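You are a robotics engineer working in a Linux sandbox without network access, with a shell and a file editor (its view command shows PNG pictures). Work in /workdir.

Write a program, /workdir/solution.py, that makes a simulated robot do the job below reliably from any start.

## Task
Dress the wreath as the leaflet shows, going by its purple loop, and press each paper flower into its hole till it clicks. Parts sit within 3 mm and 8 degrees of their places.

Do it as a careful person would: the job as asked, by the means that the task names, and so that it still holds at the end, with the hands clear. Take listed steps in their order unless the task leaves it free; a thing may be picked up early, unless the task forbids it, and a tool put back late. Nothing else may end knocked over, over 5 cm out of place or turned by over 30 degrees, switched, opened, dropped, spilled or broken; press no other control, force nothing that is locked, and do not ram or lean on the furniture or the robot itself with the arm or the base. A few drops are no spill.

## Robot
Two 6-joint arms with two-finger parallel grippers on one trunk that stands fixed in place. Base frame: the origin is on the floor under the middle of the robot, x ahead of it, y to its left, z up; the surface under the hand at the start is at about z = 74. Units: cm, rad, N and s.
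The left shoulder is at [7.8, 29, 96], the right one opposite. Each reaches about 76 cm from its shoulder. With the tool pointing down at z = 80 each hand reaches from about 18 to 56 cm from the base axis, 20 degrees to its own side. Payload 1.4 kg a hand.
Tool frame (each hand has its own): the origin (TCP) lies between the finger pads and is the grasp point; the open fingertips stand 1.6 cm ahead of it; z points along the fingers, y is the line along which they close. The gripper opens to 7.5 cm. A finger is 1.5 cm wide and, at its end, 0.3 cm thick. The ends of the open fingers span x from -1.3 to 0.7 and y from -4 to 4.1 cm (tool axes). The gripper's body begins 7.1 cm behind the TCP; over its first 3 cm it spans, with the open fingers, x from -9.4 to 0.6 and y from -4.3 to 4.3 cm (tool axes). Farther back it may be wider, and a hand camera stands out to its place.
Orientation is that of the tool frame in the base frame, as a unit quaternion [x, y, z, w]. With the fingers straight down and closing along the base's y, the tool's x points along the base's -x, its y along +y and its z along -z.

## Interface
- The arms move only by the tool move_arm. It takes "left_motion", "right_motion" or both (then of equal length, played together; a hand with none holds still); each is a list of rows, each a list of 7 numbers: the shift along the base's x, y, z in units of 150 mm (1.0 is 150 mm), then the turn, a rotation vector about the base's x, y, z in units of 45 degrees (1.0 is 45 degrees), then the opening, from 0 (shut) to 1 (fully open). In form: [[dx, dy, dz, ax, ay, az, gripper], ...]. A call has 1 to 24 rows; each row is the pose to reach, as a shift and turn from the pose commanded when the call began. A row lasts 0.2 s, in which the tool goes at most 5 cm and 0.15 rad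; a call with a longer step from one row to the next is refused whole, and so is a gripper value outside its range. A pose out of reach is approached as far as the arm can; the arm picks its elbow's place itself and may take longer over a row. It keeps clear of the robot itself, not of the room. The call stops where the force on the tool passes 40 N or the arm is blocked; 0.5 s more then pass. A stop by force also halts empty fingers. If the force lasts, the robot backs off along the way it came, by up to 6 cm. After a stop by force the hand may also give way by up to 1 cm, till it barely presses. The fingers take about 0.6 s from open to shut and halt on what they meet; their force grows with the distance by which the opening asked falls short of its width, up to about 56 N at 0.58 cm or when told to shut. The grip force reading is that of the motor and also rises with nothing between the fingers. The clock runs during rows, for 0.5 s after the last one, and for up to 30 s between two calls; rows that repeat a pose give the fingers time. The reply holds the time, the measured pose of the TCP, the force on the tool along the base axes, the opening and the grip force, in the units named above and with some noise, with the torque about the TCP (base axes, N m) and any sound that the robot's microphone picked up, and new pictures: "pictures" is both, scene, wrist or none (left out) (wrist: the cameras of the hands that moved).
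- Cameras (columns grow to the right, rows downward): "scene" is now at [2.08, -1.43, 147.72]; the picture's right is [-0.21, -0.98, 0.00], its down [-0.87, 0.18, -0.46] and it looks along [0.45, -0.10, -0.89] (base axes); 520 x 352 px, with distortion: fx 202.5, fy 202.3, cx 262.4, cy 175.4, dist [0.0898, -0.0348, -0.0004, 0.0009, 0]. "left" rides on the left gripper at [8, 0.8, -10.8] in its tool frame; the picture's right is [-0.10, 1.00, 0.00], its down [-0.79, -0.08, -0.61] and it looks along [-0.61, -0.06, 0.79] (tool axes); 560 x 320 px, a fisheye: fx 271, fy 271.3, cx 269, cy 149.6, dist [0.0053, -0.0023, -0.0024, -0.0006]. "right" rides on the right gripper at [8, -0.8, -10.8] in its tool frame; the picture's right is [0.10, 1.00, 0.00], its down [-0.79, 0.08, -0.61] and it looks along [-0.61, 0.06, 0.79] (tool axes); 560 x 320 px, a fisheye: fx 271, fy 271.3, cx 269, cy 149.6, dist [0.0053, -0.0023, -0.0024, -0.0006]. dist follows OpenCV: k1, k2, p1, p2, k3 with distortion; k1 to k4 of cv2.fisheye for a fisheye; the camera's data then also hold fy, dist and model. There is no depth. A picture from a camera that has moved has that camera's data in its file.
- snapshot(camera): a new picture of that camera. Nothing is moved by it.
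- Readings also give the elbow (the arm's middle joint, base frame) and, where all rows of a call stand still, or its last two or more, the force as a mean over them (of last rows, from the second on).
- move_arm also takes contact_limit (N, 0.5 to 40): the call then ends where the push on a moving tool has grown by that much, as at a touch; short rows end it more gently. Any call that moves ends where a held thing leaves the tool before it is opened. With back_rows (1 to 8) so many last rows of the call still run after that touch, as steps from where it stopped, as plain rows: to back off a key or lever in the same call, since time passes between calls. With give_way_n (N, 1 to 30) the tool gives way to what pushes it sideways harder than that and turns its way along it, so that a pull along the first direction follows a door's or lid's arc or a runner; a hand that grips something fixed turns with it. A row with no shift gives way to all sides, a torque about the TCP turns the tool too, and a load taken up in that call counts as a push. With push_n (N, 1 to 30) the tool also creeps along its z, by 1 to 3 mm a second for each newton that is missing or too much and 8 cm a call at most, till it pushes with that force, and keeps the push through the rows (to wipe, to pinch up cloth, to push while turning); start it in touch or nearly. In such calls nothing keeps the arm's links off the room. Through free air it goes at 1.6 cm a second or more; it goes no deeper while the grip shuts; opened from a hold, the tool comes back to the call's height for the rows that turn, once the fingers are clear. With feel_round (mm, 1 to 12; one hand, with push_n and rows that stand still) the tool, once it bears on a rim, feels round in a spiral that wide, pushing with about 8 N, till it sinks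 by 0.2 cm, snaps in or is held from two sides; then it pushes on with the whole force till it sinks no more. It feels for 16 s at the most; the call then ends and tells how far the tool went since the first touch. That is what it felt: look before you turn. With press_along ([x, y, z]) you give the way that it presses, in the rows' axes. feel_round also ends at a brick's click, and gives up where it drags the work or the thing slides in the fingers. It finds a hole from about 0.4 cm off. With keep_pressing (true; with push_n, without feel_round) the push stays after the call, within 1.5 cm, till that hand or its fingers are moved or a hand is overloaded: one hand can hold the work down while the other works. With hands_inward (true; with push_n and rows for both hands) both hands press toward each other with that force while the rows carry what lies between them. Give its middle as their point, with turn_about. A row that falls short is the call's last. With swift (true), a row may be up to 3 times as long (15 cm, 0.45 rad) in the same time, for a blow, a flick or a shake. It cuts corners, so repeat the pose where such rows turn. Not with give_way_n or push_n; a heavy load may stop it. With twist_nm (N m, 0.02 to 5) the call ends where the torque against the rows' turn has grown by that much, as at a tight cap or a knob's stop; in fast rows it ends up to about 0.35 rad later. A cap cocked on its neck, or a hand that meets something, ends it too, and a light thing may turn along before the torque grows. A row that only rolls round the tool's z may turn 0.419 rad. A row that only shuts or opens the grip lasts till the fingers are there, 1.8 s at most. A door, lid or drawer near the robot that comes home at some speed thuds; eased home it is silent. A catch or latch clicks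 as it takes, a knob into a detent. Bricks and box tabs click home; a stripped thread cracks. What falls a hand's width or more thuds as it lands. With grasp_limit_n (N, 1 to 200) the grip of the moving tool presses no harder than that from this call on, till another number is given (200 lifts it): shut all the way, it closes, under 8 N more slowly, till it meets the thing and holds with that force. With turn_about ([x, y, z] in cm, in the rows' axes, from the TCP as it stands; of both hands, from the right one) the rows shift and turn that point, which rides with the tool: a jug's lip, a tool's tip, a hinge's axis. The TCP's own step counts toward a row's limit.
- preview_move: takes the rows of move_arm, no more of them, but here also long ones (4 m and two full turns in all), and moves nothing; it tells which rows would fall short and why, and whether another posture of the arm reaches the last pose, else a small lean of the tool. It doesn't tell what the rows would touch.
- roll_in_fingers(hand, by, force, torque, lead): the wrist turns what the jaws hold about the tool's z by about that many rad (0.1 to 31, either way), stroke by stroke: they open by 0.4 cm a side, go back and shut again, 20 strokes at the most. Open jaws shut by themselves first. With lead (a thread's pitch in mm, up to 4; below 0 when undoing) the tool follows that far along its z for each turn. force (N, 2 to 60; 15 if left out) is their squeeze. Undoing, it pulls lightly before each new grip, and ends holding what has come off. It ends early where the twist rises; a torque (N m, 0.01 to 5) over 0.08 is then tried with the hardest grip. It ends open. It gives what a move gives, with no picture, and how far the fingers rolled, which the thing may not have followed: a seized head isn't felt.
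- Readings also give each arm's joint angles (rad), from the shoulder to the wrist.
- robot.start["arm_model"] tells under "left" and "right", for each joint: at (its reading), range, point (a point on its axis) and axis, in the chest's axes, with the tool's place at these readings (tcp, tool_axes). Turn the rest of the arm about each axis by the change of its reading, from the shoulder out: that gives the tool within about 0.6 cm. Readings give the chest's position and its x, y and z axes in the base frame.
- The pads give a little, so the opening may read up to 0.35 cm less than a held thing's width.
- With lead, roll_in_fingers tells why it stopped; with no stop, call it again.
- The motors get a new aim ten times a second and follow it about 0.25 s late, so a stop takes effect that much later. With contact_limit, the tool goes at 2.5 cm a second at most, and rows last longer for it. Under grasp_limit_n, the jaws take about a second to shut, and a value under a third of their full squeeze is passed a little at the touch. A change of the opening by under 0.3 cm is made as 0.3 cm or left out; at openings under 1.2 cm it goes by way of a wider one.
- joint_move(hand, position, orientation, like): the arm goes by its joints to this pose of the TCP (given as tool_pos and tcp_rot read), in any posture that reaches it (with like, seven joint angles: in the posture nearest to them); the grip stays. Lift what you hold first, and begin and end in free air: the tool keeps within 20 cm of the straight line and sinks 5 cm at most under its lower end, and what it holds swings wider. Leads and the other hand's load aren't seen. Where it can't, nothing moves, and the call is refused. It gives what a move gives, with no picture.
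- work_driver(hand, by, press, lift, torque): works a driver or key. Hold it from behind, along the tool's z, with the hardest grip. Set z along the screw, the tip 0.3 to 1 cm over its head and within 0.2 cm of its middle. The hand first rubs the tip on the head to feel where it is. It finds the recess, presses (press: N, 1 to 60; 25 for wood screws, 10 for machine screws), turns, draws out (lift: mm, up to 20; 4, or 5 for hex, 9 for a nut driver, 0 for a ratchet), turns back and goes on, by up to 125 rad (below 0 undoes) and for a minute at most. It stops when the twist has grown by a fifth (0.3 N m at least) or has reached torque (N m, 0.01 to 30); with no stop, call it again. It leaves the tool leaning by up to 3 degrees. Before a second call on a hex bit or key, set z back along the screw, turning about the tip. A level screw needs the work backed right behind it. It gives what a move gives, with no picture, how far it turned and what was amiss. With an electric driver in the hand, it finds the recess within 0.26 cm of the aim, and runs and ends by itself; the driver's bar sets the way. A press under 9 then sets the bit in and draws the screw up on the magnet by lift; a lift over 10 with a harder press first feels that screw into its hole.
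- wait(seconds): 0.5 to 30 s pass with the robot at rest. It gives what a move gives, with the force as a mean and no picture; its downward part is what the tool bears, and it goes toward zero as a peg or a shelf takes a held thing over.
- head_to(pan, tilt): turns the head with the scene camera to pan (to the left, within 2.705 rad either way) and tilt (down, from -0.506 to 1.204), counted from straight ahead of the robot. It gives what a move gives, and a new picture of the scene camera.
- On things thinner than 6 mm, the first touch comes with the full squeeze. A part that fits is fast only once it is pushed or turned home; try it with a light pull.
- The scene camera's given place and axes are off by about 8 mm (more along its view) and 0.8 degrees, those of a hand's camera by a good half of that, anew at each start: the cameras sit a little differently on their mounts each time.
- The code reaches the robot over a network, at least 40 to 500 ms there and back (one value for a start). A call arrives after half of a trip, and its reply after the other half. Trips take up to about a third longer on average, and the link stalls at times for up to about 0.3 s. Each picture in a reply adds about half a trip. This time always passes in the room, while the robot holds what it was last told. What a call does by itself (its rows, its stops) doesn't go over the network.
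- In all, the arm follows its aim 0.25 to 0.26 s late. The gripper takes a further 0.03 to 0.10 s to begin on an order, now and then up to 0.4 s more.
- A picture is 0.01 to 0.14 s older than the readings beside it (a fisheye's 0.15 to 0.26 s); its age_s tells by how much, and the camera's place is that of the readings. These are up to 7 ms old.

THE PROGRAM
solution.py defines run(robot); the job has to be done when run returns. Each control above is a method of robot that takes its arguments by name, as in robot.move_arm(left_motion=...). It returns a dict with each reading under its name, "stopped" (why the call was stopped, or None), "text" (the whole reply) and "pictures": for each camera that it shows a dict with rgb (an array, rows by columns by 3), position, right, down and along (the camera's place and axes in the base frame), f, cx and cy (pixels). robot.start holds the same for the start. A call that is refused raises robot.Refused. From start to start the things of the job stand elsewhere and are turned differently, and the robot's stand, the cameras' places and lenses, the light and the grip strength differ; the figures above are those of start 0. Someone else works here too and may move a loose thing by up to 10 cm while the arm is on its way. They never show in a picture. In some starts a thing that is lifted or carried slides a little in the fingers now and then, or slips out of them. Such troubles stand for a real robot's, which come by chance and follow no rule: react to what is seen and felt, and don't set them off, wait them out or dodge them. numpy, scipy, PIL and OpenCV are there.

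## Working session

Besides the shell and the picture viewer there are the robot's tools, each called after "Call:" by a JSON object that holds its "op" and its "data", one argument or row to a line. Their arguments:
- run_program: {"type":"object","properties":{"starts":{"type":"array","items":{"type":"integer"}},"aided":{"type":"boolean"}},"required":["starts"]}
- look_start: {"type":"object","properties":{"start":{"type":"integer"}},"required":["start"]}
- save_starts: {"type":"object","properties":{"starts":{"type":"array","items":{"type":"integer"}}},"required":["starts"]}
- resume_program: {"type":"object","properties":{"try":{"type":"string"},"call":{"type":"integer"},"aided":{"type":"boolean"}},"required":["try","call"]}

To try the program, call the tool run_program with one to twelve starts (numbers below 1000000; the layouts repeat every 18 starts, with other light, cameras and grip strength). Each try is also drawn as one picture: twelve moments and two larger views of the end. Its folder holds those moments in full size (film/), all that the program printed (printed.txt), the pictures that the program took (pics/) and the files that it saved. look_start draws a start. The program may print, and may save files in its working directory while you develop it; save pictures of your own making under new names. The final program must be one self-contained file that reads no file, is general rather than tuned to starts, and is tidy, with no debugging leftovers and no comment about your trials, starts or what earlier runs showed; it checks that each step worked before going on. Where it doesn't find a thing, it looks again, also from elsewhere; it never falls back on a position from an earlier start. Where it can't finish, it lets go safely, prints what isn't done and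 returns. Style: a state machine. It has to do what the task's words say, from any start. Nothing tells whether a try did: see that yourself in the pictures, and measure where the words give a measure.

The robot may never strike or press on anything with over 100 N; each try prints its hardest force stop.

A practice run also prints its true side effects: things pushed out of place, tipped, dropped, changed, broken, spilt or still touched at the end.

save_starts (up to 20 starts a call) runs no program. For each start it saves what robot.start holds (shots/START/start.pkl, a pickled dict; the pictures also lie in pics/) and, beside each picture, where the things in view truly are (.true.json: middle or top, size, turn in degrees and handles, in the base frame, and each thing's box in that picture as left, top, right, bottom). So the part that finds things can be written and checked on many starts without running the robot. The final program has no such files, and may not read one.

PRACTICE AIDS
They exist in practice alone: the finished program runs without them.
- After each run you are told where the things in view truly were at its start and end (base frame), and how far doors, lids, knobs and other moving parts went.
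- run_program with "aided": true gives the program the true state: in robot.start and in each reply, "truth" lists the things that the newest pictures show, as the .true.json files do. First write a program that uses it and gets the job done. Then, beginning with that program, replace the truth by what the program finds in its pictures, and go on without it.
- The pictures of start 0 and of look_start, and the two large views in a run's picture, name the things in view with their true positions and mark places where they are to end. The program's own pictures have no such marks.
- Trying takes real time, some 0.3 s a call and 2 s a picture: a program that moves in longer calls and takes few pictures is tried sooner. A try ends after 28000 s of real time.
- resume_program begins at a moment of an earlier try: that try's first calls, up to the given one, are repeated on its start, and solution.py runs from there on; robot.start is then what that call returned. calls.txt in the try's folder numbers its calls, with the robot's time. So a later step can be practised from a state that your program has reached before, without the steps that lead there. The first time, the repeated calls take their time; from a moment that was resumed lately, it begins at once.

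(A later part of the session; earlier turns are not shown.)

View /workdir/v/a.png

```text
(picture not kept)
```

```bash
cd /workdir; cat src/p2_camera.py src/p5_flowers.py
```

```text
# ---------------------------------------------------------------- pictures

def balance(rgb):
    """Scale the channels so that the table's wood has one colour in every picture."""
    sample = rgb[::3, ::3].reshape(-1, 3) + 0.5
    red, blue = sample[:, 0] / sample[:, 1], sample[:, 2] / sample[:, 1]
    wood = (red > 1.08) & (red < 1.6) & (blue > 0.48) & (blue < 0.8) & (sample[:, 1] > 40)
    if wood.sum() < 200:
        return rgb.astype(np.float32)
    seen = np.array([np.median(red[wood]), 1, np.median(blue[wood])]) * np.median(sample[wood, 1])
    return (rgb * WOOD / seen).astype(np.float32)


def tints(rgb):
    """How much each pixel belongs to each named colour."""
    rgb = cv2.GaussianBlur(rgb, (0, 0), 0.6)
    total = rgb.sum(-1) + 15
    chroma = (rgb[..., ::2] + 5) / total[..., None]
    off = chroma[..., None, :] - np.array(list(TINTS.values()), np.float32)
    far = (off * off).sum(-1) + off.sum(-1) ** 2
    share = np.exp((far.min(-1, keepdims=True) - far) / 0.004)
    shares = dict(zip(TINTS, np.moveaxis(share / share.sum(-1, keepdims=True), -1, 0)))
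    dark = np.clip((290 - total) / 80, 0, 1)
    straw = np.clip((0.21 - chroma[..., 1]) / 0.025, 0, 1) * np.clip((0.46 - chroma[..., 0]) / 0.02, 0, 1) * (1 - dark)
    wood = shares["wood"] + shares["shaded wood"]
    shares.update(white=shares["white"] * np.clip((total - 130) / 120, 0, 1), pink=shares["pink"] + shares["shaded pink"],
                  yellow=shares["yellow"] + straw * wood, wood=(1 - straw) * wood, calyx=shares["green"] * dark)
    return shares


def sample(image, pixels):
    flat = pixels.reshape(-1, pixels.shape[-2], 2).astype(np.float32)
    return cv2.remap(image, flat, None, cv2.INTER_LINEAR).reshape(pixels.shape[:-1] + image.shape[2:])


class View:
    """A picture with its lens and the best known pose of its camera."""

    def __init__(self, picture, arm=None):
        self.rgb = balance(picture["rgb"])
        self.focal = np.array([picture["f"], picture["fy"]])
        self.centre = np.array([picture["cx"], picture["cy"]])
        self.dist = np.array(picture["dist"])
        self.fisheye = picture["model"] == "fisheye"
        self.position = np.array(picture["position"], float)
        self.axes = np.array([picture["right"], picture["down"], picture["along"]], float).T
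        self.arm = arm
        if arm:
            self.angles, self.heading, self.opening = arm.angles, arm.heading.copy(), arm.opening
            self.place()

    def place(self):
        self.position, self.axes = self.arm.camera(self.angles, self.heading)

    def tints(self):
        return tints(self.rgb)

    def clear(self):
        """1 where the picture shows the room, 0 where the camera's own hand may be."""
        mask = np.ones(self.rgb.shape[:2], np.float32)
        if self.arm:
            place, axes = self.arm.camera_mount()
            for part in hand_parts(self.opening):
                hull = cv2.convexHull(self.pixels((part - place) @ axes).astype(np.int32))
                cv2.fillConvexPoly(mask, hull, 0)
        return cv2.erode(mask, np.ones((7, 7)))

    def _distort(self, xy):
        r2, k = (xy * xy).sum(-1, keepdims=True), self.dist
        if self.fisheye:
            return xy * (1 + r2 * (k[0] + r2 * (k[1] + r2 * (k[2] + r2 * k[3]))))
        return xy * (1 + r2 * (k[0] + r2 * k[1])) + 2 * xy * (xy @ k[[3, 2]])[..., None] + r2 * k[[3, 2]]

    def pixels(self, v):
        """Pixels of points given in the camera's axes."""
        if self.fisheye:
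            r = np.maximum(norm(v[..., :2]), 1e-9)
            xy = v[..., :2] * (np.minimum(np.arctan2(r, v[..., 2]), 1.6) / r)[..., None]
        else:
            xy = np.clip(v[..., :2] / np.maximum(v[..., 2:], 1e-3), -1.5, 1.5)
        return self._distort(xy) * self.focal + self.centre

    def project(self, points):
        return self.pixels((points - self.position) @ self.axes)

    def rays(self, pixels):
        """Unit rays through pixels, in the base frame."""
        seen = (np.asarray(pixels, float) - self.centre) / self.focal
        xy = seen.copy()
        for _ in range(8):
            xy += seen - self._distort(xy)
        r = norm(xy)[..., None]
        v = np.concatenate([xy * np.sinc(r / np.pi), np.cos(r)] if self.fisheye else [xy, np.ones_like(r)], -1)
        return unit(v) @ self.axes.T

    def on_level(self, pixels, z):
        d = self.rays(pixels)
        return self.position + d * (z - self.position[2]) / np.minimum(d[..., 2:], -0.02)

    def inside(self, pixels, margin=0):
        size = np.array(self.rgb.shape[1::-1])
        return ((pixels >= margin) & (pixels < size - 1 - margin)).all(-1)


def find_eyelets(view):
    """Pixels of the round brass islands in the wreath's green."""
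    zoom = 3
    r, g, b = cv2.split(cv2.resize(cv2.GaussianBlur(view.rgb, (0, 0), 0.5), None, fx=zoom, fy=zoom, interpolation=cv2.INTER_CUBIC))
    green = (g - r > 0.05 * (g + r + 10)) & (g > 1.15 * b)
    count, labels, stats, centres = cv2.connectedComponentsWithStats((~green).astype(np.uint8), connectivity=4)
    found = []
    for i in range(1, count):
        x, y, w, h, area = stats[i]
        if not 60 < area < 9000 or min(w, h) < 5 or min(x, y) == 0 or x + w == r.shape[1] or y + h == r.shape[0]:
            continue
        spread = np.sqrt(np.linalg.eigvalsh(np.cov(np.nonzero(labels[y:y + h, x:x + w] == i))))
        pixel = (centres[i] - 1) / zoom
        width = 4 * spread[1] / zoom / view.focal[0] * norm(view.on_level(pixel, RING_TOP) - view.position)
        if area > 0.95 * 4 * np.pi * spread.prod() and 0.75 < width / EYELET_WIDTH < 1.35:
            found.append(pixel)
    return np.array(found).reshape(-1, 2)


# ---------------------------------------------------------------- flowers

def direction(tilt, azimuth):
    return np.stack([np.sin(tilt) * np.cos(azimuth), np.sin(tilt) * np.sin(azimuth), np.cos(tilt)], -1)


def lathe(profile, tip, axis, count=16):
    """Points on the circles of a profile, for one pose or an array of them."""
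    side = unit(np.cross(axis, [0.8, 0.6, 0.1]))[..., None, :]
    height, angle = grid(np.arange(len(profile)), np.arange(count) * 2 * np.pi / count)
    spokes = np.cos(angle)[:, None] * side + np.sin(angle)[:, None] * np.cross(axis[..., None, :], side)
    return tip[..., None, :] + profile[height, :1] * axis[..., None, :] + profile[height, 1:] * spokes


class Glimpse:
    """The part of a view that shows one flower."""

    SPOTS = np.stack(grid(*[np.linspace(-3.2, 3.2, 33)] * 2), -1)  # cm, across the line of sight
    NORMALS = rot(2, np.arange(32) * np.pi / 16)[:, :2, 0].T

    def __init__(self, view, colour, guess, doubt=0.1, reaches=(3.2, 2.8, 2.6, 2.6, 2.6)):
        self.kind, self.eye = KINDS[colour], view.position
        self.doubt = doubt  # how far off the camera's pose may be
        self.range = norm(guess - self.eye)
        tint = view.tints[colour] * view.clear
        for reach in reaches:
            self.ray = unit(guess - self.eye)
            self.across = np.linalg.svd(self.ray[None])[2][1:]
            pixels = view.project(guess + self.SPOTS @ self.across)
            bloom = sample(tint, pixels) ** 3 * (norm(self.SPOTS) < reach)
            guess = guess + bloom @ self.SPOTS @ self.across / (bloom.sum() + 0.1)
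        self.clear = sample(view.clear, pixels)
        self.seen = np.array([sample(view.tints[name], pixels) for name in (colour, "calyx")]) * self.clear
        self.good = 30 < bloom.sum() < 500 and self.clear[norm(self.SPOTS) < 2].mean() > 0.6

    def cover(self, points, swell=0.0):
        """The silhouette of the points' convex hull, widened by the swell."""
        flat = self.range * ((points - self.eye) @ self.across.T) / ((points - self.eye) @ self.ray)[..., None]
        outside = (self.SPOTS @ self.NORMALS - (flat @ self.NORMALS).max(-2, keepdims=True)).max(-1)
        return 0.5 - 0.5 * np.tanh((outside - swell) / 0.2)

    def draw(self, waist, axis, swell=0.0):
        """Where bloom and calyx would show, for flowers in these poses."""
        tip = waist - self.kind.waist * axis
        bloom, calyx = self.cover(lathe(self.kind.bloom, tip, axis), swell), self.cover(lathe(CALYX_PROFILE, tip, axis))
        below = 0.5 + 0.5 * np.tanh(axis @ self.ray / 0.1)[..., None]
        return np.stack([bloom * (1 - calyx * below), calyx * (1 - bloom * (1 - below))], -2) * self.clear


def fit_flower(glimpses, guess, oddness):
    """The waist and axis that explain the glimpses best, allowing for how odd a pose is.

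    Also gives how far the last glimpse is off, and how much of the drawing shows in the worst one."""
    across = np.vstack([g.across for g in glimpses])
    sights = np.concatenate([g.across @ g.eye for g in glimpses])
    waist = np.linalg.solve(across.T @ across + 0.003 * np.eye(3), sights @ across + 0.003 * guess)
    slips = sights - across @ waist  # each view may be a little off
    seen, doubts = np.array([g.seen for g in glimpses]), np.repeat([g.doubt for g in glimpses], 2)

    def draw(waist, axis, swell, slips):
        return np.stack([g.draw(waist + slip @ g.across, axis, swell) for g, slip in zip(glimpses, slips.reshape(-1, 2))], -3)

    def misses(x):
        return np.r_[(draw(x[:3], unit(x[3:6]), x[6], x[7:]) - seen).ravel(),
                     (x[:3] - guess) / 3, 10 * (norm(x[3:6]) - 1), x[6] / 0.3, x[7:] / doubts]

    count = np.arange(150)
    axes = direction(np.arccos(1 - count / 74.5), 2.4 * count)
    costs = ((draw(waist, axes, 0.0, slips) - seen) ** 2).sum((1, 2, 3))
    first = axes[costs.argmin()]
    second = axes[np.argmin(costs + 1e6 * (axes @ first > 0.8))]
    fits = [least_squares(misses, np.r_[waist, axis, 0, slips], max_nfev=12, ftol=1e-3) for axis in (first, second, UP)]
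    x = min(fits, key=lambda fit: fit.cost + oddness(fit.x[:3], unit(fit.x[3:6]))).x
    drawn = draw(x[:3], unit(x[3:6]), x[6], x[7:])
    return x[:3], unit(x[3:6]), x[-2:] @ across[-2:], ((drawn * seen).sum((1, 2)) / (drawn ** 2).sum((1, 2))).min()


def outline(pixels, spacing=1.0):
    """Evenly spaced points round a convex hull, with their outward normals."""
    hull = cv2.convexHull(pixels.astype(np.float32))[:, 0]
    hull = np.vstack([hull, hull[:1]])
    run = np.r_[0, np.cumsum(norm(np.diff(hull, axis=0)))]
    at = np.arange(0, run[-1], spacing)
    points = np.c_[np.interp(at, run, hull[:, 0]), np.interp(at, run, hull[:, 1])]
    along = unit(np.roll(points, -1, 0) - np.roll(points, 1, 0))
    return points, along[:, ::-1] * [1, -1]


def landmarks(view, tip, axis):
    """Pixels of a peg's tip and of the point of its collar's rim that is nearest to the camera."""
    toward = view.position - tip
    rim = tip + COLLAR_PROFILE[0] @ [axis, unit(toward - (toward @ axis) * axis)]
    return view.project(np.array([tip, rim]))


def locate_peg(view, tip, axis, reach=8):
    """The landmarks of a peg near where it is expected, from the edges of collar and peg, and their strength."""
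    r, g, b = cv2.split(cv2.GaussianBlur(view.rgb, (0, 0), 0.6))
    image = np.dstack([np.sqrt(r + g + b) / 5, 10 * (g - r) / (g + r + 20), 6 * (g - b) / (g + b + 20)])
    end, rim = landmarks(view, tip, axis)
    up = unit(rim - end)

    def edges(profile):
        points, normals = outline(view.project(lathe(profile, tip, axis)))
        lower = normals @ up < 0.3
        return points[lower], normals[lower]

    def steps(points, normals):
        return sample(image, points + normals) - sample(image, points - normals)

    points, normals = edges(COLLAR_PROFILE)
    shifts = np.stack(grid(*[np.arange(-reach, reach + 0.1, 0.5)] * 2), -1)
    shift = shifts[np.argmax(np.tanh(steps(points + shifts[:, None], normals)[..., 0]).mean(1) - 0.002 * norm(shifts) ** 2)]
    points, normals = edges(PEG_PROFILE)
    share = np.clip((rim - points) @ up / (norm(rim - end) - 3), 0, 1)[:, None]
    across, swing, along = grid(np.arange(-1.5, 1.6, 0.5), np.arange(-3, 3.1, 0.25), np.arange(-7, 5.1, 0.25))
    side = up[::-1] * [1, -1]
    moved = points + shift + (across[:, None, None] + swing[:, None, None] * share) * side + along[:, None, None] * share * up
    inside = sample(image, moved - 1.5 * normals)[..., 1:]  # a peg has one hue throughout
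    strength = (np.tanh(norm(steps(moved, normals))) - 0.6 * np.tanh(norm(inside - inside.mean(1, keepdims=True)))).mean(1)
    best = np.argmax(strength - 0.01 * across ** 2 - 0.002 * swing ** 2 - 0.0005 * along ** 2)
    return np.array([end + (across[best] + swing[best]) * side + along[best] * up, rim]) + shift, strength[best]


def leafiness(view):
    r, g, _ = cv2.split(view.rgb)
    return np.clip(10 * (g - r) / (g + r + 10), 0, 1)


def locate_eyelet(view, hole, tip, axis, reach):
    """The middle of the eyelet near a place, behind a held flower, and how much of its rim shows."""
    green = leafiness(view)
    image = np.dstack([green, 1 - green])
    for profile in (PEG_PROFILE + [-0.05, 0.06], np.vstack([PEG_PROFILE[2:] + [0, 0.06], COLLAR_PROFILE]), CALYX_PROFILE):
        cv2.fillConvexPoly(image, cv2.convexHull(view.project(lathe(profile, tip, axis)).round().astype(np.int32)), (0, 0))
    spots = lifted(np.stack(grid(*[np.arange(-reach, reach, 0.04)] * 2), -1), 0)
    spots = spots[norm(spots) < reach]
    probes = hole + spots[:, None] + lifted(circle([0.75, 0.53, 0.15], 24), 0)
    around, rim, middle = np.split(sample(image, view.project(probes)), 3, axis=1)
    fit = (around[..., 0] * rim[..., 1]).mean(1) * (1 - middle[..., 0].mean(1))
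    best = np.argmax(fit - 0.1 * (norm(spots) / reach) ** 2)
    return hole + spots[best], fit[best]
```

```bash
cd /workdir; cat src/p6_survey.py src/p7_world.py
```

```text
# ---------------------------------------------------------------- the table, as seen from above

STEP = 0.25
PLAN = np.stack(np.meshgrid(np.arange(10, 100, STEP), np.arange(-90, 90, STEP), indexing="ij"), -1)


def from_above(view, image, z):
    """An image of the view, laid flat at this height."""
    return sample(image, view.project(lifted(PLAN, z)))


def on_plan(image, xy):
    return sample(image, (xy - PLAN[0, 0])[..., ::-1] / STEP)


def blur(image, cm):
    return cv2.GaussianBlur(image, (0, 0), cm / STEP)


def disc(cm):
    return cv2.getStructuringElement(cv2.MORPH_ELLIPSE, (int(cm / STEP) | 1,) * 2)


def opened(mask, cm):
    """What is left of a mask without its parts narrower than this."""
    return cv2.morphologyEx(mask.astype(np.uint8), cv2.MORPH_OPEN, disc(cm))


def patches(mask):
    """The connected parts of a mask, largest first."""
    _, labels, stats, _ = cv2.connectedComponentsWithStats(mask.astype(np.uint8))
    return (labels == 1 + i for i in np.argsort(-stats[1:, 4]))


def peaks(image, level, reach):
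    """Indices of an image's local maxima over a level, highest first."""
    found = np.argwhere((image > level) & (image >= cv2.dilate(image, disc(2 * reach))))
    return found[np.argsort(-image[tuple(found.T)])]


def find_ring(view, last=None):
    """The wreath's x, y and the bearing of its loop."""
    cover = blur(from_above(view, 1 - view.tints["wood"] + view.tints["green"], RING_TOP), 0.5)
    band, bare = circle([8.5, 10.8, 13], 24), circle([3, 6, 17.5], 24)
    centre, cost = search(lambda x: (on_plan(cover, x[:, None] + bare) - on_plan(cover, x[:, None] + band)).mean(1),
                          [20, -50], [75, 50])
    r, g, b = cv2.split(view.rgb)
    purple = np.clip(20 * np.min([r - g, b - g, 2 * b - 1.7 * r], 0) / (r + g + b + 15), 0, 1)  # also where it blends with wood
    purple = blur(from_above(view, purple, RING_TOP - 0.7), 1.0) * (np.abs(norm(PLAN - centre) - 16.5) < 3)
    if cost > -0.5 or (purple.max() < 0.1 and last is None):
        return None
    if purple.max() < 0.1:
        return np.r_[centre, last[2]]
    near = norm(PLAN - PLAN[tuple(peaks(purple, 0, 1)[0])]) < 4
    return np.r_[centre, bearing(purple[near] @ (PLAN[near] - centre))]


def read_leaflet(view, ring):
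    """The colours that the leaflet shows, clockwise from its loop, or None."""
    up, y = np.meshgrid(np.arange(42, -6, -STEP), np.arange(60, -60, -STEP), indexing="ij")
    pixels = view.project(np.dstack([ring[0] + 25 + 0.35 * up, ring[1] + y, TABLE_Z + 0.94 * up]))
    r, g, b = cv2.split(blur(sample(view.rgb, pixels), 0.25) + 1)
    shares = {colour: blur(sample(view.tints[colour], pixels), 0.5) for colour in KINDS}
    leaves = cv2.morphologyEx(((g > r) & (g > 1.2 * b)).astype(np.uint8), cv2.MORPH_CLOSE, disc(4))
    for patch in itertools.islice(patches(leaves), 3):
        inside = cv2.fillConvexPoly(np.zeros(up.shape, np.float32), cv2.convexHull(np.argwhere(patch.T)), 1)
        discs = [spot[::-1] for colour in KINDS if colour != "white"
                 for spot in peaks(blur(shares[colour] * inside, 0.5), 0.3, 1.2)]
        if len(discs) < 8:
            continue
        centre, size, angle = cv2.fitEllipse(np.array(discs, np.float32))
        frame = rot(2, np.radians(angle))[:2, :2]
        shape = frame @ np.diag(size) @ frame.T / 2
        around = circle([1.3, 1.45, 1.6], 120)
        purple = sample(blur(np.minimum(r, b) / g, 0.8), centre + around @ shape).reshape(3, -1).sum(0)
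        loop = bearing(around[purple.argmax()])
        steps = (bearing((discs - np.array(centre)) @ np.linalg.inv(shape)) - loop) / PITCH - 0.5
        phase = np.exp(2j * np.pi * steps).mean()
        angles = loop + PITCH * (np.arange(HOLES) + 0.5 + np.angle(phase) / (2 * np.pi))
        spots = centre + np.c_[np.cos(angles), np.sin(angles)] @ shape
        read = np.array([sample(share, spots) for share in shares.values()])
        if phase.real > 0.4 and read.max(0).min() > 0.4:
            return [list(KINDS)[i] for i in read.argmax(0)]
    return None


def find_furnishings(view, ring):
    """Masks of the table's top and of the tall things at its back, and boxes round these.

    A box is x, y, yaw, half length, half width and top."""
    wood = from_above(view, view.tints["wood"] * (view.rgb.sum(-1) > 130), TABLE_Z) > 0.8
    wreath = norm(PLAN - ring[:2]) < 18
    top = next(patch for patch in patches(opened(wood | wreath, 3)) if patch[wreath].any())
    table = cv2.fillConvexPoly(np.zeros(top.shape, np.uint8), cv2.convexHull(np.argwhere(top.T)), 1)
    things = cv2.morphologyEx((~wood & ~wreath).astype(np.uint8), cv2.MORPH_CLOSE, disc(1.5)) * table
    tall, boxes = np.zeros_like(table), []
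    for leaflet in itertools.islice(patches(cv2.morphologyEx(things, cv2.MORPH_OPEN, np.ones((int(16 / STEP) | 1,) * 2))), 1):
        x, y = PLAN[leaflet].T
        foot = y[x < x.min() + 4]
        boxes += [[x.min() + back + 8, (foot.min() + foot.max()) / 2, 0, 8, np.ptp(foot) / 2, TABLE_Z + top]
                  for back, top in ((0.5, 6), (2, 15), (4.5, 32))]  # it leans back
        tall[leaflet] = 1
    for patch in patches(opened(things > cv2.dilate(tall, disc(2)), 5.3)):
        if PLAN[patch][:, 0].max() > ring[0] + 35:
            centre, size, angle = cv2.minAreaRect(PLAN[patch].astype(np.float32))
            boxes.append([*centre, np.radians(angle), size[0] / 2, size[1] / 2, TABLE_Z + 10])
            tall |= cv2.dilate(patch.astype(np.uint8), disc(3)) & things
    return table, tall, np.array(boxes).reshape(-1, 6)


BOARD_HOLES = BOARD_PITCH * np.stack(grid([-1.5, -0.5, 0.5, 1.5], [-0.5, 0.5]), -1)


def board_marks(view):
    """Two maps at the boards' height: the redder wood that they are made of, and dark dots."""
    r, g, b = cv2.split(blur(from_above(view, view.rgb, BOARD_TOP), 0.2) + 5)
    wood = from_above(view, view.tints["wood"] * view.clear, BOARD_TOP) > 0.9
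    wood = cv2.erode(wood.astype(np.float32), disc(1))
    red = np.log(r / g) - 0.45 * np.log(g / b)
    red = np.clip((red - blur(red * wood, 8) / (blur(wood, 8) + 1e-3)) / 0.05, -1, 1) * wood
    light = np.log(r + g + b)
    around = np.min([np.roll(light, shift, (0, 1)) for shift in circle([0.8 / STEP], 8).round().astype(int)], 0)
    return blur(red, 0.3), blur(np.clip((around - light) / 0.15, 0, 1) * (blur(wood, 1) > 0.5), 0.25)


def shows_hole(view, place):
    """Whether a board has an empty hole at this place."""
    return on_plan(board_marks(view)[1], place[:2] + circle([0, 0.3, 0.6], 8)).max() > 0.2


def sharpen_board(dots, board):
    """A board's pose, drawn to the holes that show."""
    def cost(x):
        return 0.01 * norm((x - board) * [1, 1, 30]) ** 2 - on_plan(dots, placed(x, BOARD_HOLES)).sum(1)

    return search(cost, board - [2, 2, 0.1], board + [2, 2, 0.1], 3000)[0]


def find_boards(view, table, known):
    """The poses of the two boards. A known pose stands unless another fits much better."""
    red, dots = board_marks(view)
    near_dots, boards = blur(cv2.dilate(dots, disc(1.5)), 0.5), []
    inner = np.stack(grid(np.linspace(-12.5, 12.5, 9), [-5, 0, 5]), -1)
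    outer = np.vstack([np.stack(grid(np.linspace(-12, 12, 9), [-7, 7]), -1), np.stack(grid([-15.5, 15], [-4, 0, 4]), -1)])

    def cost(x):
        taken = sum(9 * (norm(x[:, :2] - board[:2]) < 24) for board in boards)
        return taken + sum(weight * on_plan(image, placed(x, points)).mean(1) for weight, image, points in
                           ((1, red, outer), (-1, red * table, inner), (-3, near_dots * table, BOARD_HOLES)))

    for _ in range(2):
        poses = np.array([search(cost, [20, -60, -1.6], [70, 60, 1.6], 30000)[0], *known])
        costs = cost(poses) - 0.4 * (np.arange(len(poses)) > 0)
        if costs.min() < -0.6:
            boards.append(sharpen_board(dots, poses[costs.argmin()]))
    return boards


def behind_body(view, z, margin):
    """Where the robot's own body hides this level from the camera."""
    points = lifted(PLAN, z)
    return body_distance(points + (view.position - points) * min(1, (PLATE_TOP - z) / (view.position[2] - z))) < margin


def find_blooms(view, allowed):
    """Strength, colour and place of every spot that looks like a bloom."""
    z, found = TABLE_Z + 2.8, []
    clear = from_above(view, view.clear, z) * ~behind_body(view, z, 0.4)
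    fringe = blur(from_above(view, view.tints["purple"] + view.tints["blue"], z), 1.5)  # these mix with wood to grey
    for colour in KINDS:
        tint = (from_above(view, view.tints[colour], z) * clear).astype(np.float32)
        spot = blur(tint, 1.0) - (2.0 * blur(tint, 3.0) + fringe if colour == "white" else 0.6 * blur(tint, 3.0))
        found += [(spot[i, j], colour, lifted(PLAN[i, j], z)) for i, j in peaks(spot, 0.15, 2.2) if allowed[i, j]]
    return sorted(found, key=lambda bloom: -bloom[0])


# ---------------------------------------------------------------- what is known of the table

@dataclass(eq=False)
class Flower:
    """A flower on the table, or in the tool's frame while it is held."""

    colour: str
    waist: np.ndarray  # the middle of its widest ring
    axis: np.ndarray = None  # from peg to bloom; None till a hand's camera has seen it
    tries: int = 0

    @property
    def kind(self):
        return KINDS[self.colour]

    @property
    def tip(self):
        return self.waist - self.kind.waist * self.axis

    def moved(self, x):
        """This flower, shifted and turned about its waist by six numbers."""
        return Flower(self.colour, self.waist + x[:3], turn(x[3:]) @ self.axis, self.tries)

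    def distance(self, points):
        """Hands come from above, so the room under the bloom counts as taken."""
        kind, d = self.kind, points - self.waist
        if self.axis is None:
            return norm(lifted(d[..., :2], np.maximum(d[..., 2], 0))) - kind.width / 2 - 1.0
        d = np.stack([d, lifted(d[..., :2], np.maximum(d[..., 2], 0))])
        along = d @ self.axis
        out = norm(d - along[..., None] * self.axis)
        crown = kind.height - kind.waist - 0.7
        return np.minimum(beyond(out - kind.width / 2 + 0.5, np.maximum(-along, along - crown)).min(0) - 0.5,
                          beyond(out[0] - 0.6, np.abs(along[0] + kind.waist / 2) - kind.waist / 2))


def beyond(*past):
    """Distance from a block, given how far a point lies past each of its bounds."""
    past = np.stack(past, -1)
    return norm(np.maximum(past, 0)) + np.minimum(past.max(-1), 0)


def box_distance(box, points):
    q = np.abs((points[..., :2] - box[:2]) @ rot(2, box[2])[:2, :2]) - box[3:5]
    return beyond(q[..., 0], q[..., 1], points[..., 2] - box[5])


def body_distance(points):
    """Distance from the plate that carries the arms, and from their shoulders."""
    x, y, z = points[..., 0], np.abs(points[..., 1]), points[..., 2]
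    plate = beyond(x - 16.3, y - 44.2, np.maximum(z - PLATE_TOP, PLATE_BOTTOM - z))
    return np.minimum(plate, beyond(np.hypot(x - 6, y - 30) - 6, z - 102))


def resting_height(kind, tilt):
    """Height of a flower's waist over a level on which it rests at this tilt."""
    height, radius = np.vstack([[0, 0.1], kind.bloom + [0, 0.17], [kind.height, 0.7]]).T
    tilt = np.asarray(tilt)[..., None]
    return ((kind.waist - height) * np.cos(tilt) + radius * np.abs(np.sin(tilt))).max(-1)


class World:
    """Where the wreath, the flowers and the other things are."""

    def __init__(self):
        self.ring = self.pattern = self.table = self.allowed = None
        self.boxes, self.boards, self.flowers, self.decoys = [], [], [], []
        self.seated = set()

    @property
    def holes(self):
        return hole_places(self.ring)

    def free_holes(self, colour):
        return [k for k in range(HOLES) if self.pattern[k] == colour and k not in self.seated]

    def in_hole(self, k):
        return Flower(self.pattern[k], self.holes[k] + (KINDS[self.pattern[k]].waist - PEG) * UP, UP)

    def missing(self):
        return HOLES - len(self.seated) - len(self.flowers)

    def ground(self, xy):
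        """Height of the table or of the board under these points."""
        level = np.full(xy.shape[:-1], TABLE_Z)
        for board in self.boards:
            level[box_distance(np.r_[board, BOARD_HALF, 1], lifted(xy, 0)) < 0] = BOARD_TOP
        return level

    def distance(self, points):
        """Distance from the nearest thing on the table, exact up to a few cm."""
        gap = points[..., 2] - TABLE_Z
        for box in self.boxes:
            gap = np.minimum(gap, box_distance(box, points) - 1)
        low = points[..., 2] < TABLE_Z + 10
        points, least = points[low], gap[low]
        ring = beyond(np.abs(norm(points[:, :2] - self.ring[:2]) - 11.5) - 4, points[:, 2] - RING_TOP - 0.1)
        loop = np.r_[placed(self.ring, np.array([[16.5, 0]]))[0], self.ring[2], 2, 2, RING_TOP - 0.4]
        for box in [loop] + [np.r_[board, BOARD_HALF, BOARD_TOP] for board in self.boards]:
            least = np.minimum(least, box_distance(box, points))
        for flower in self.flowers + [self.in_hole(k) for k in self.seated]:
            near = (np.abs(points[:, 0] - flower.waist[0]) < 8) & (np.abs(points[:, 1] - flower.waist[1]) < 8)
            least[near] = np.minimum(least[near], flower.distance(points[near]))
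        gap[low] = np.minimum(least, ring)
        return gap

    def level(self, point):
        """Height of what a flower at this point rests on."""
        return RING_TOP if abs(norm(point[:2] - self.ring[:2]) - RING_RADIUS) < 2 else self.ground(point[None, :2])[0]

    def planted(self, flower):
        """Whether a flower stands with its peg in a hole."""
        return flower.axis[2] > 0.95 and flower.tip[2] < self.level(flower.waist) - 0.6

    def rests(self, kind, waist):
        """The tilts at which a flower can rest here, and the heights of its waist."""
        tilts, level = np.array([0, kind.lying, kind.sideways, np.pi]), self.level(waist)
        return tilts, level + resting_height(kind, tilts) - PEG * (tilts == 0) * (level > TABLE_Z)

    def oddness(self, kind, waist, axis):
        """How unlike any way of resting a flower's pose is."""
        tilts, heights = self.rests(kind, waist)
        return min(10, np.min(((np.arccos(axis[2]) - tilts) / 0.17) ** 2 + ((waist[2] - heights) / 0.35) ** 2))

    def settle(self, flower, ray):
        """Draw a flower, as fitted along this line of sight, to the nearest pose in which it can rest."""
        tilt = np.arccos(flower.axis[2])
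        rest, height = min(zip(*self.rests(flower.kind, flower.waist)), key=lambda rest: abs(rest[0] - tilt))
        if abs(rest - tilt) < 0.3:
            rise = height - flower.waist[2]
            flower.axis = direction(rest, bearing(flower.axis))
            flower.waist = flower.waist - ray * 0.6 * rise * (abs(rise) < 0.9)

    def note_furnishings(self, view):
        table, tall, self.boxes = find_furnishings(view, self.ring)
        self.table = STEP * cv2.distanceTransform(table, cv2.DIST_L2, 3)
        front = behind_body(view, TABLE_Z, 4)
        self.allowed = (table | cv2.dilate(table * front, disc(16)) * front) * (PLAN[..., 0] < 83) > tall

    def note_blooms(self, view):
        """Bring the loose flowers up to date. Those that the scene camera misses give way to new ones."""
        seated = [self.in_hole(k) for k in self.seated]
        ranks = {flower: 9 if view.arm else 0.2 for flower in self.flowers}
        unseen = list(self.flowers)
        for strength, colour, place in find_blooms(view, self.allowed):
            def offset(flower):
                return norm(view.on_level(view.project(flower.waist), place[2]) - place) + 9 * (flower.colour != colour)

            if (any(offset(flower) < 2 for flower in seated) or sum(norm((decoy - place)[:2]) < 2 for decoy in self.decoys) > 1
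                    or (view.arm and norm(place - view.position) > 40)):
                continue
            flower = min(unseen, key=offset, default=None)
            if flower and offset(flower) < 3:
                unseen.remove(flower)
                if offset(flower) > 1.5:
                    flower.axis = None
            else:
                flower = Flower(colour, place)
            if flower.axis is None:
                flower.waist = place
            ranks[flower] = max(ranks.get(flower, 0), strength)
        ranked = sorted(ranks, key=ranks.get, reverse=True)
        self.flowers = [flower for colour in KINDS
                        for flower in [f for f in ranked if f.colour == colour][:len(self.free_holes(colour))]]

    def note_boards(self, view):
        dots = board_marks(view)[1]
        self.boards = [sharpen_board(dots, board) for board in self.boards]

    def note_hole(self, k, seen):
        """Turn the ring a part of the way to where a hand's camera shows one of its holes."""
        self.ring = self.ring + [0, 0, 0.3 * wrap(bearing(seen[:2] - self.ring[:2]) - bearing(self.holes[k, :2] - self.ring[:2]))]

    def stray_leaves(self, view):
        """The share of the wreath's green that shows where the wreath is not taken to be."""
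        green, radius = (from_above(view, view.tints["green"], RING_TOP) > 0.7) * self.allowed, norm(PLAN - self.ring[:2])
        green = opened(green * (radius < 26), 1)
        return green[np.abs(radius - 11.7) > 5].sum() / (green.sum() + 100)


def ring_level(view):
    """The height at which the ring's top appears in a close view, by the spacing of the nearest eyelets."""
    seen = view.on_level(find_eyelets(view), RING_TOP)
    seen = seen[norm(seen - view.position) < 24]
    scales = norm(seen[:, None] - seen)[np.triu_indices(len(seen), 1)] / (2 * RING_RADIUS * np.sin(PITCH / 2))
    drops = (1 / scales[np.abs(scales - 1) < 0.07] - 1) * (view.position[2] - RING_TOP)
    return RING_TOP - (drops.sum() + 0.07) / (len(drops) + 0.5)


def see_bloom(view, hold):
    """The held flower, moved to where the hand's camera shows its bloom."""
    p, R = view.arm.pose()
    glimpse = Glimpse(view, hold.colour, p + R @ hold.waist, reaches=[0])
    hold = hold.moved(np.r_[0, -hold.waist[1], 0, 0, 0, 0])

    def misses(x):
        flower = hold.moved(x)
        return np.r_[(glimpse.draw(p + R @ flower.waist, R @ flower.axis) - glimpse.seen).ravel(), x * [7, 50, 7, 10, 36, 10]]

    return hold.moved(least_squares(misses, np.zeros(6), max_nfev=15, ftol=1e-3).x)


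def see_hold(view, hold):
    hold = see_bloom(view, hold)
    return see_peg(view, hold, clarity=0.42) or hold


def see_peg(view, hold, clarity=0.25):
    """The held flower, turned and shifted so that its peg lies where it shows. None if it does not show clearly."""
    p, R = view.arm.pose()
    seen, strength = locate_peg(view, p + R @ hold.tip, R @ hold.axis)

    def misses(x):
        flower = hold.moved(x)
        off = landmarks(view, p + R @ flower.tip, R @ flower.axis) - seen
        return np.r_[off[0] / 0.1, off[1] / 0.6, x / [0.06, 0.06, 0.06, 0.08, 0.08, 0.08]]

    return hold.moved(least_squares(misses, np.zeros(6)).x) if strength > clarity else None


def see_contact(view, hold, hole):
    """How far beyond and beside the eyelet's middle the held flower's tip appears, and whether the ring hides it."""
    p, R = view.arm.pose()
    tip, axis = p + R @ hold.tip, R @ hold.axis
    middle, _ = locate_eyelet(view, hole, tip, axis, 0.9)
    ahead, aside, _ = (view.on_level(view.project(tip), hole[2]) - middle) @ rot(2, bearing(hole - view.position))
    hidden = sample(leafiness(view), view.project(tip + np.outer([0.05, 0.1, 0.15], axis))).mean() > 0.5
    return ahead, aside, hidden and ahead < -0.55 and abs(aside) < 0.35
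```

```bash
cd /workdir; grep -n "while " src/*.py; cat src/p8_plan.py
```

```text
src/p4_wreath.py:31:    while len(numbers) >= 7:
src/p4_wreath.py:43:    """Pixels of the two open fingertips: what stays grey while the background changes."""
src/p7_world.py:7:    """A flower on the table, or in the tool's frame while it is held."""
src/p8_plan.py:125:    while len(chosen) < count:
src/p8_plan.py:165:    while len(order) < HOLES:


# ---------------------------------------------------------------- planning

# The hand as balls. A finger's rows are x, z and radius; the palm's are x, y, z and radius.
FINGER = np.array([[0.5, 1.4, 0.2], [-0.3, 1.4, 0.2], [0.45, 0.7, 0.28], [-0.8, 0.7, 0.28], [0.45, 0, 0.35], [-1.3, 0, 0.35],
                   [-2, -0.75, 0.45], [0.3, -1.5, 0.55], [-1.2, -1.5, 0.55], [-2.7, -1.5, 0.55], [-3.4, -2.35, 0.65],
                   [0.1, -3.2, 0.75], [-2.1, -3.2, 0.75], [-4.1, -3.2, 0.75], [-5.15, -4.35, 0.8], [0, -5.5, 0.9],
                   [-3, -5.5, 0.9], [-6.2, -5.5, 0.9]])
PALM = np.array([[x, y, -6.5, 1.4] for x in (-0.4, -4.4, -8.3) for y in (-3.8, 0, 3.8)]
                + [[-4.4, 0, -11, 4.5], [-4.4, 0, -16.6, 4], [3.5, 0, -12, 1.3], [8.7, -1, -11.7, 1.7], [8.7, 1, -11.7, 1.7]])

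# Costs have no unit: a comfortable pose costs about 1.
HOPELESS = 16
DETOUR = 6  # laying a flower down to take it anew
SLANTS = np.radians(np.arange(20, 57, 6))  # angles between the fingers and a flower's axis at which its peg shows
HOVER = 5.5
PRESS_FORCES = (21, 26, 31)

Grasp = namedtuple("Grasp", "p R way opening cost numbers")  # the way leads from the grasp up to where the hand waits


def balls(arm, a, p, R, opening):
    """Centres and radii of balls that fill the hand and the wrist."""
    parts = np.vstack([np.c_[FINGER[:, 0], side * FINGER[:, 2], FINGER[:, 1:]] for side in (1, -1)] + [PALM])
    sides = np.r_[np.repeat([1, -1], len(FINGER)), np.zeros(len(PALM))]
    local = parts[:, :3] + np.asarray(opening)[..., None, None] / 2 * np.outer(sides, [0, 1, 0])
    pitch_joint, wrist = np.moveaxis(arm.chain.joints(a)[..., 1:, :], -2, 0)
    motor = wrist - 5.5 * (rot(2, a[..., 0]) @ rot(1, a[..., 1:4].sum(-1)))[..., 0]
    centres = np.concatenate([p[..., None, :] + local @ np.swapaxes(R, -1, -2), np.stack([motor, pitch_joint], -2)], -2)
    return centres, np.r_[parts[:, 3], 3.2, 4]


def pinch(gap, scale=0.35):
    """The cost of passing this close."""
    return np.exp(-np.maximum(gap, 0) / scale) + 2 * np.maximum(-gap, 0) / scale


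def joint_cost(arm, a):
    room = np.minimum(a - arm.chain.limits[:, 0], arm.chain.limits[:, 1] - a) / [0.15, 0.15, 0.4, 0.15, 0.15, 0.15]
    return 3 * (np.clip(1 - room, 0, 1) ** 2).sum(-1) + HOPELESS * (room.min(-1) < 0.05) + np.maximum(-room, 0).sum(-1)


def body_cost(arm, a, opening, margin=0.0):
    """The robot keeps clear of itself by its own readings, so these count here."""
    centres, radii = balls(arm, a, *arm.chain.forward(a), opening)
    return 4 * pinch((body_distance(centres) - radii).min(-1) - margin - 0.5, 0.5)


def pose_cost(world, arm, p, R, opening, margin=0.0):
    """How hard these poses are to reach, and how close to other things they bring the hand."""
    a = arm.solve(p, R)
    cost = joint_cost(arm, a) + 2 * norm(arm.pose(a)[0] - p)
    for failed in arm.failures:
        cost += 4 * np.exp(-norm(a - failed) ** 2 / 0.1)
    near = cost < 2 * HOPELESS
    a, opening = a[near], np.broadcast_to(opening, cost.shape)[near]
    centres, radii = balls(arm, a, p[near], R[near], opening)
    cost[near] += 0.6 * pinch(world.distance(centres) - radii - margin).sum(-1) + body_cost(arm, a, opening, margin)
    return np.where(near, cost, cost + HOPELESS)


def sight_cost(world, target, eye, reaches, width):
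    """What stands between a camera and what it is to see."""
    points = target[..., None, :] + np.array(reaches)[:, None] * unit(eye - target)[..., None, :]
    return pinch(np.minimum(world.distance(points), body_distance(points)) - width).max(-1)


def plan_route(world, arm, goal, hold):
    """Angles on the way to a goal: straight through joint space, bowed where that would come too close."""
    def path(bow, t):
        return arm.angles + t[:, None] * (goal - arm.angles) + (4 * t * (1 - t))[:, None] * bow[..., None, :]

    def cost(bow):
        a = path(bow, np.linspace(0.04, 0.96, 14))
        p, R = arm.pose(a)
        centres, radii = balls(arm, a, p, R, arm.opening)
        gaps = (np.min([centres[..., 2] - TABLE_Z - 6] + [box_distance(box, centres) - 2 for box in world.boxes], 0) - radii).min(-1)
        total = joint_cost(arm, a) + body_cost(arm, a, arm.opening, 1.0)
        if hold:
            tip = p + R @ hold.tip
            gaps = np.minimum(gaps, tip[..., 2] - TABLE_Z - 6)
            total += 0.3 * pinch(on_plan(world.table, tip[..., :2]) - 3, 2) + 0.1 * np.maximum(tip[..., 2] - TABLE_Z - 10, 0)
        return (total + 4 * pinch(gaps, 0.6)).mean(-1) + 2 * norm(bow)

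    bow = np.zeros((1, 6))
    if cost(bow)[0] > 0.3:
        bow = np.vstack([bow, search(cost, [-0.3, -0.6, -0.6, -0.6, -0.5, -0.5], [0.3, 0.3, 0.6, 0.6, 0.5, 0.5], 300)[0]])
    bow = bow[cost(bow).argmin()]
    return path(bow, np.array([0.15, 0.35, 0.6, 0.85]) if bow.any() else np.zeros(0))


VIEW_BOUNDS = np.array([[-0.7, -0.9, -2, -0.35, -0.35, 14], [1.3, 0.9, 2, 0.35, -0.05, 40]])


def viewing(arm, target, x):
    """Tool poses and lines of sight for rows of pitch, swing, roll, the target's place in the picture and its range."""
    R = rot(2, bearing(target - arm.chain.base)) @ rot(1, np.pi - x[..., 0]) @ rot(0, x[..., 1]) @ rot(2, x[..., 2])
    place, axes = arm.camera_mount()
    ray = apply(R @ axes, unit(lifted(x[..., 3:5], 1)))
    return target - x[..., 5:] * ray - R @ place, R, ray


def view_cost(world, arm, p, R):
    return pose_cost(world, arm, p, R, arm.FULL_OPENING, 1.5) + pinch((p + 1.6 * R[..., 2])[..., 2] - TABLE_Z - 8)


def plan_view(world, arm, target, distance, other_ray=None):
    """Angles for a look at a place: from above, or across an earlier line of sight."""
    def cost(x):
        p, R, ray = viewing(arm, target, x)
        aim = 3 * (1 + ray[:, 2]) if other_ray is None else 6 * (ray @ other_ray - 0.65) ** 2 + 6 * (ray[:, 2] + 0.75) ** 2
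        return (view_cost(world, arm, p, R) + aim + ((x[:, 5] - distance) / 10) ** 2
                + sight_cost(world, target, target - ray, [5, 7, 10], 1.5) + 0.15 * norm(arm.solve(p, R) - arm.angles))

    return arm.solve(*viewing(arm, target, search(cost, *VIEW_BOUNDS)[0])[:2])


def plan_calibration(world, arm, count=7):
    """Angles for looks at the whole ring, as unlike each other as can be."""
    low, high = VIEW_BOUNDS * [0.8, 0.7, 0.8, 0.4, 1, 0] + [[0, 0, 0, 0, 0.08, 23], [0, 0, 0, 0, -0.15, 36]]
    p, R, ray = viewing(arm, lifted(world.ring[:2], RING_TOP), RANDOM.uniform(low, high, (4000, 6)))
    a = arm.solve(p, R)[(view_cost(world, arm, p, R) < 0.4) & (ray[:, 2] < -0.6) & (p[:, 2] > TABLE_Z + 11)]
    chosen = [a[norm(a - a.mean(0)).argmin()]]
    while len(chosen) < count:
        chosen.append(a[norm((a[:, None] - np.array(chosen)) * [2, 2, 2, 1, 1, 0.7]).min(1).argmax()])
    return sorted(chosen, key=lambda angles: angles[5])


def holding(hold, heading, tilt=0.0):
    """Tool axes that tilt the held flower toward a heading, about the closing line."""
    side = unit([0, 1, 0] - hold.axis[1] * hold.axis)
    return rot(2, heading) @ rot(1, tilt) @ np.array([np.cross(side, hold.axis), side, hold.axis])


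def plan_insertion(world, arm, hold, k):
    """The cost and the heading of the best way to set this flower into a hole."""
    headings = np.radians(np.arange(0, 360, 4))
    hole, R = world.holes[k], holding(hold, headings)
    p, opening = hole - PEG * UP - R @ hold.tip, hold.kind.width + 0.8
    above = arm.solve(p + (HOVER + PEG) * UP, R)
    home = arm.solve(p, R)
    sight = arm.camera_mount()[0] - hold.tip
    cost = (pose_cost(world, arm, p, R, opening) + body_cost(arm, arm.pressing(home, hold.tip, PRESS_FORCES[0]), opening)
            + 0.5 * joint_cost(arm, above) + 0.2 * (above[:, 4] ** 2 + above[:, 5] ** 2) + 10 * np.maximum(1 - home[:, 2], 0) ** 2
            + 1.2 * sight_cost(world, hole, hole + R @ sight, [3, 4, 5, 6.5], 0.7)
            + 0.5 * ((np.arccos(unit(sight) @ hold.axis) - 0.98) / 0.1) ** 2 + (hold.axis[1] / 0.3) ** 2)
    return cost.min(), headings[cost.argmin()]


def insertion_costs(world, arm, k, slants=SLANTS):
    """What filling this hole would cost, for each slant of the flower in the fingers."""
    holds = (Flower(world.pattern[k], np.array([0, 0, 0.7]), direction(np.pi - slant, np.pi)) for slant in slants)
    return np.array([plan_insertion(world, arm, hold, k)[0] for hold in holds])


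def plan_order(world, arms):
    """The order of the holes: the easiest in which the finished wreath could be taken apart, reversed."""
    def cost(k):
        trial.seated = set(range(HOLES)) - {k, *order}
        return min(insertion_costs(trial, arm, k, SLANTS[2:5]).min() for arm in arms)

    trial, order = copy.copy(world), []
    trial.flowers = []
    while len(order) < HOLES:
        order.insert(0, min(set(range(HOLES)) - set(order), key=cost))
    return order


def slant_of(axis):
    """The angle from the fingers to a held flower's peg, positive toward the camera."""
    return np.arctan2(-axis[..., 0], -axis[..., 2])


def rolling_cost(kind):
    """What it adds that a flower comes to rest off its peg."""
    return DETOUR * (kind.sideways / 2.2) ** 2


def detour_cost(outlook, kind, slant):
    """The cost of going on by way of the table: from most grips a flower can be laid on its peg, else on its side."""
    def laying(tilt):
        return np.minimum(np.abs(slant - tilt - 0.1), np.abs(slant + tilt - 0.1)) ** 2 / 0.3

    best = min(costs.min() for costs in outlook.values())
    return best + DETOUR + np.minimum(laying(kind.lying + 0.2), rolling_cost(kind) + laying(kind.sideways))


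def plan_grasp(world, arm, flower, outlook, near=None):
    """The best grasp, with what follows it.

    Its numbers are heading, lean, side tilt, opening, offset, depth and the angle of the way to the fingers."""
    planted = world.planted(flower)
    balanced = flower.axis[2] > 0.95 and not planted  # on its peg's tip, so that a touch fells it

    def pose(x):
        R = rot(2, x[..., 0]) @ rot(0, x[..., 2]) @ rot(1, np.pi - x[..., 1])
        way = -(R @ rot(1, x[..., 6]))[..., 2]
        return flower.waist - apply(R[..., 1:], x[..., 4:6]) + 0.15 * R[..., 0], R, 5.8 * way / np.maximum(way[..., 2:], 0.6)

    def cost(x):
        p, R, way = pose(x)
        axis, eye = flower.axis @ R, p + R @ arm.camera_mount()[0]
        slant, skew, side, opening, offset = slant_of(axis), axis[:, 1], x[:, 2], x[:, 3], x[:, 4]
        total = (np.minimum(np.interp(slant, SLANTS, outlook[arm], 99, 99) + 99 * (np.abs(skew) > 0.35), detour_cost(outlook, flower.kind, slant))
                 + (60 if planted else 6) * skew ** 2 + 20 * skew ** 4 + 2 * side ** 2 + (30 if balanced else 2) * offset ** 2
                 + 4 * (x[:, 5] - 0.45) ** 2 + 2 * (x[:, 6] - x[:, 1] / 2) ** 2 + 2 * np.maximum(5.5 - way[:, 2], 0)
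                 + (30 if balanced else 4) * pinch((opening - flower.kind.width) / 2, 0.3))
        worst = pose_cost(world, arm, p, R, opening)
        fair = total + worst < np.percentile(total + worst, 30) + 1
        for share in (0.3, 0.6, 1):
            worst[fair] = np.maximum(worst[fair], pose_cost(world, arm, (p + share * way)[fair], R[fair], opening[fair]))
        hidden = sum(sight_cost(world, flower.waist, eye + share * way, [5.2, 7, 9], 1.0) for share in (0, 1))
        return total + worst + 2 * hidden + 99 * ~fair

    radial = bearing(flower.waist - arm.chain.base)
    low = np.array([radial - 2.5, -0.8, -0.7, flower.kind.width + 0.5, -0.6, 0.2, -0.6])
    high = np.array([radial + 2.5, 1.05, 0.7, arm.FULL_OPENING, 0.6, 1.3, 0.6])
    if near:
        reach = np.array([0.25, 0.15, 0.15, 2, 1, 1, 0.3])
        low, high = np.maximum(low, near.numbers - reach), np.minimum(high, near.numbers + reach)
    x, value = search(cost, low, high, 600 if near else 12000)
    return Grasp(*pose(x), x[3], value, x)


def plan_lay_down(world, arm, hold, outlook):
    """The tool's pose that lays the held flower where it can be taken in a better grip."""
    kind = hold.kind

    def pose(x):
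        R = holding(hold, x[..., 2], x[..., 3])
        level = world.ground(x[..., :2])
        waist = lifted(x[..., :2], level + resting_height(kind, x[..., 3]))
        p = waist - R @ hold.waist
        lowest = p[..., 2] + 1.6 * R[..., 2, 2] - 0.7 * np.abs(R[..., 2, 0]) - 3 * np.abs(R[..., 2, 1])
        return p + np.maximum(level + 0.3 - lowest, 0.1)[..., None] * UP, R, level

    def cost(x):
        p, R, level = pose(x)
        on_peg = np.abs(x[:, 3]) < 1.53
        tilt = np.where(on_peg, kind.lying, kind.sideways)
        waist = lifted(x[:, :2], level + resting_height(kind, tilt))
        around = lifted(x[:, None, :2] + circle([0.1, 3.6], 8), level[:, None] + 1.5)
        uneven = np.abs(world.distance(around) - 1.5).sum(1) + pinch(on_plan(world.table, x[:, :2]) - 5, 1.5) * 3
        slant = np.where(on_peg, x[:, 4], tilt - 0.5)
        again = stance(x[:, 2] + np.pi * (x[:, 3] < 0), slant - tilt)
        rest = np.min([pose_cost(world, taker, waist - 0.8 * again[..., 2], again, kind.width + 2)
                       + np.where(on_peg, np.interp(slant, SLANTS, costs), rolling_cost(kind) + costs.min())
                       for taker, costs in outlook.items()], 0)
        return (pose_cost(world, arm, p, R, kind.width + 1.2) + 0.5 * joint_cost(arm, arm.solve(p + 6 * UP, R)) + rest + uneven
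                + ((np.abs(x[:, 3]) - tilt) / 0.25) ** 2 + 0.015 * norm(p - arm.pose()[0]))

    x0, y0 = arm.chain.base[:2]
    found = []
    for sign in (1, -1):
        tilts = np.sort(sign * np.clip(sign * (slant_of(hold.axis) - np.array([-0.85, 1.1])), 0.6, kind.sideways + 0.3))
        found.append(search(cost, [20, y0 - 55, -np.pi, tilts[0], SLANTS[0]], [x0 + 58, y0 + 55, np.pi, tilts[1], SLANTS[-1]], 12000))
    return pose(min(found, key=lambda result: result[1])[0])[:2]
```

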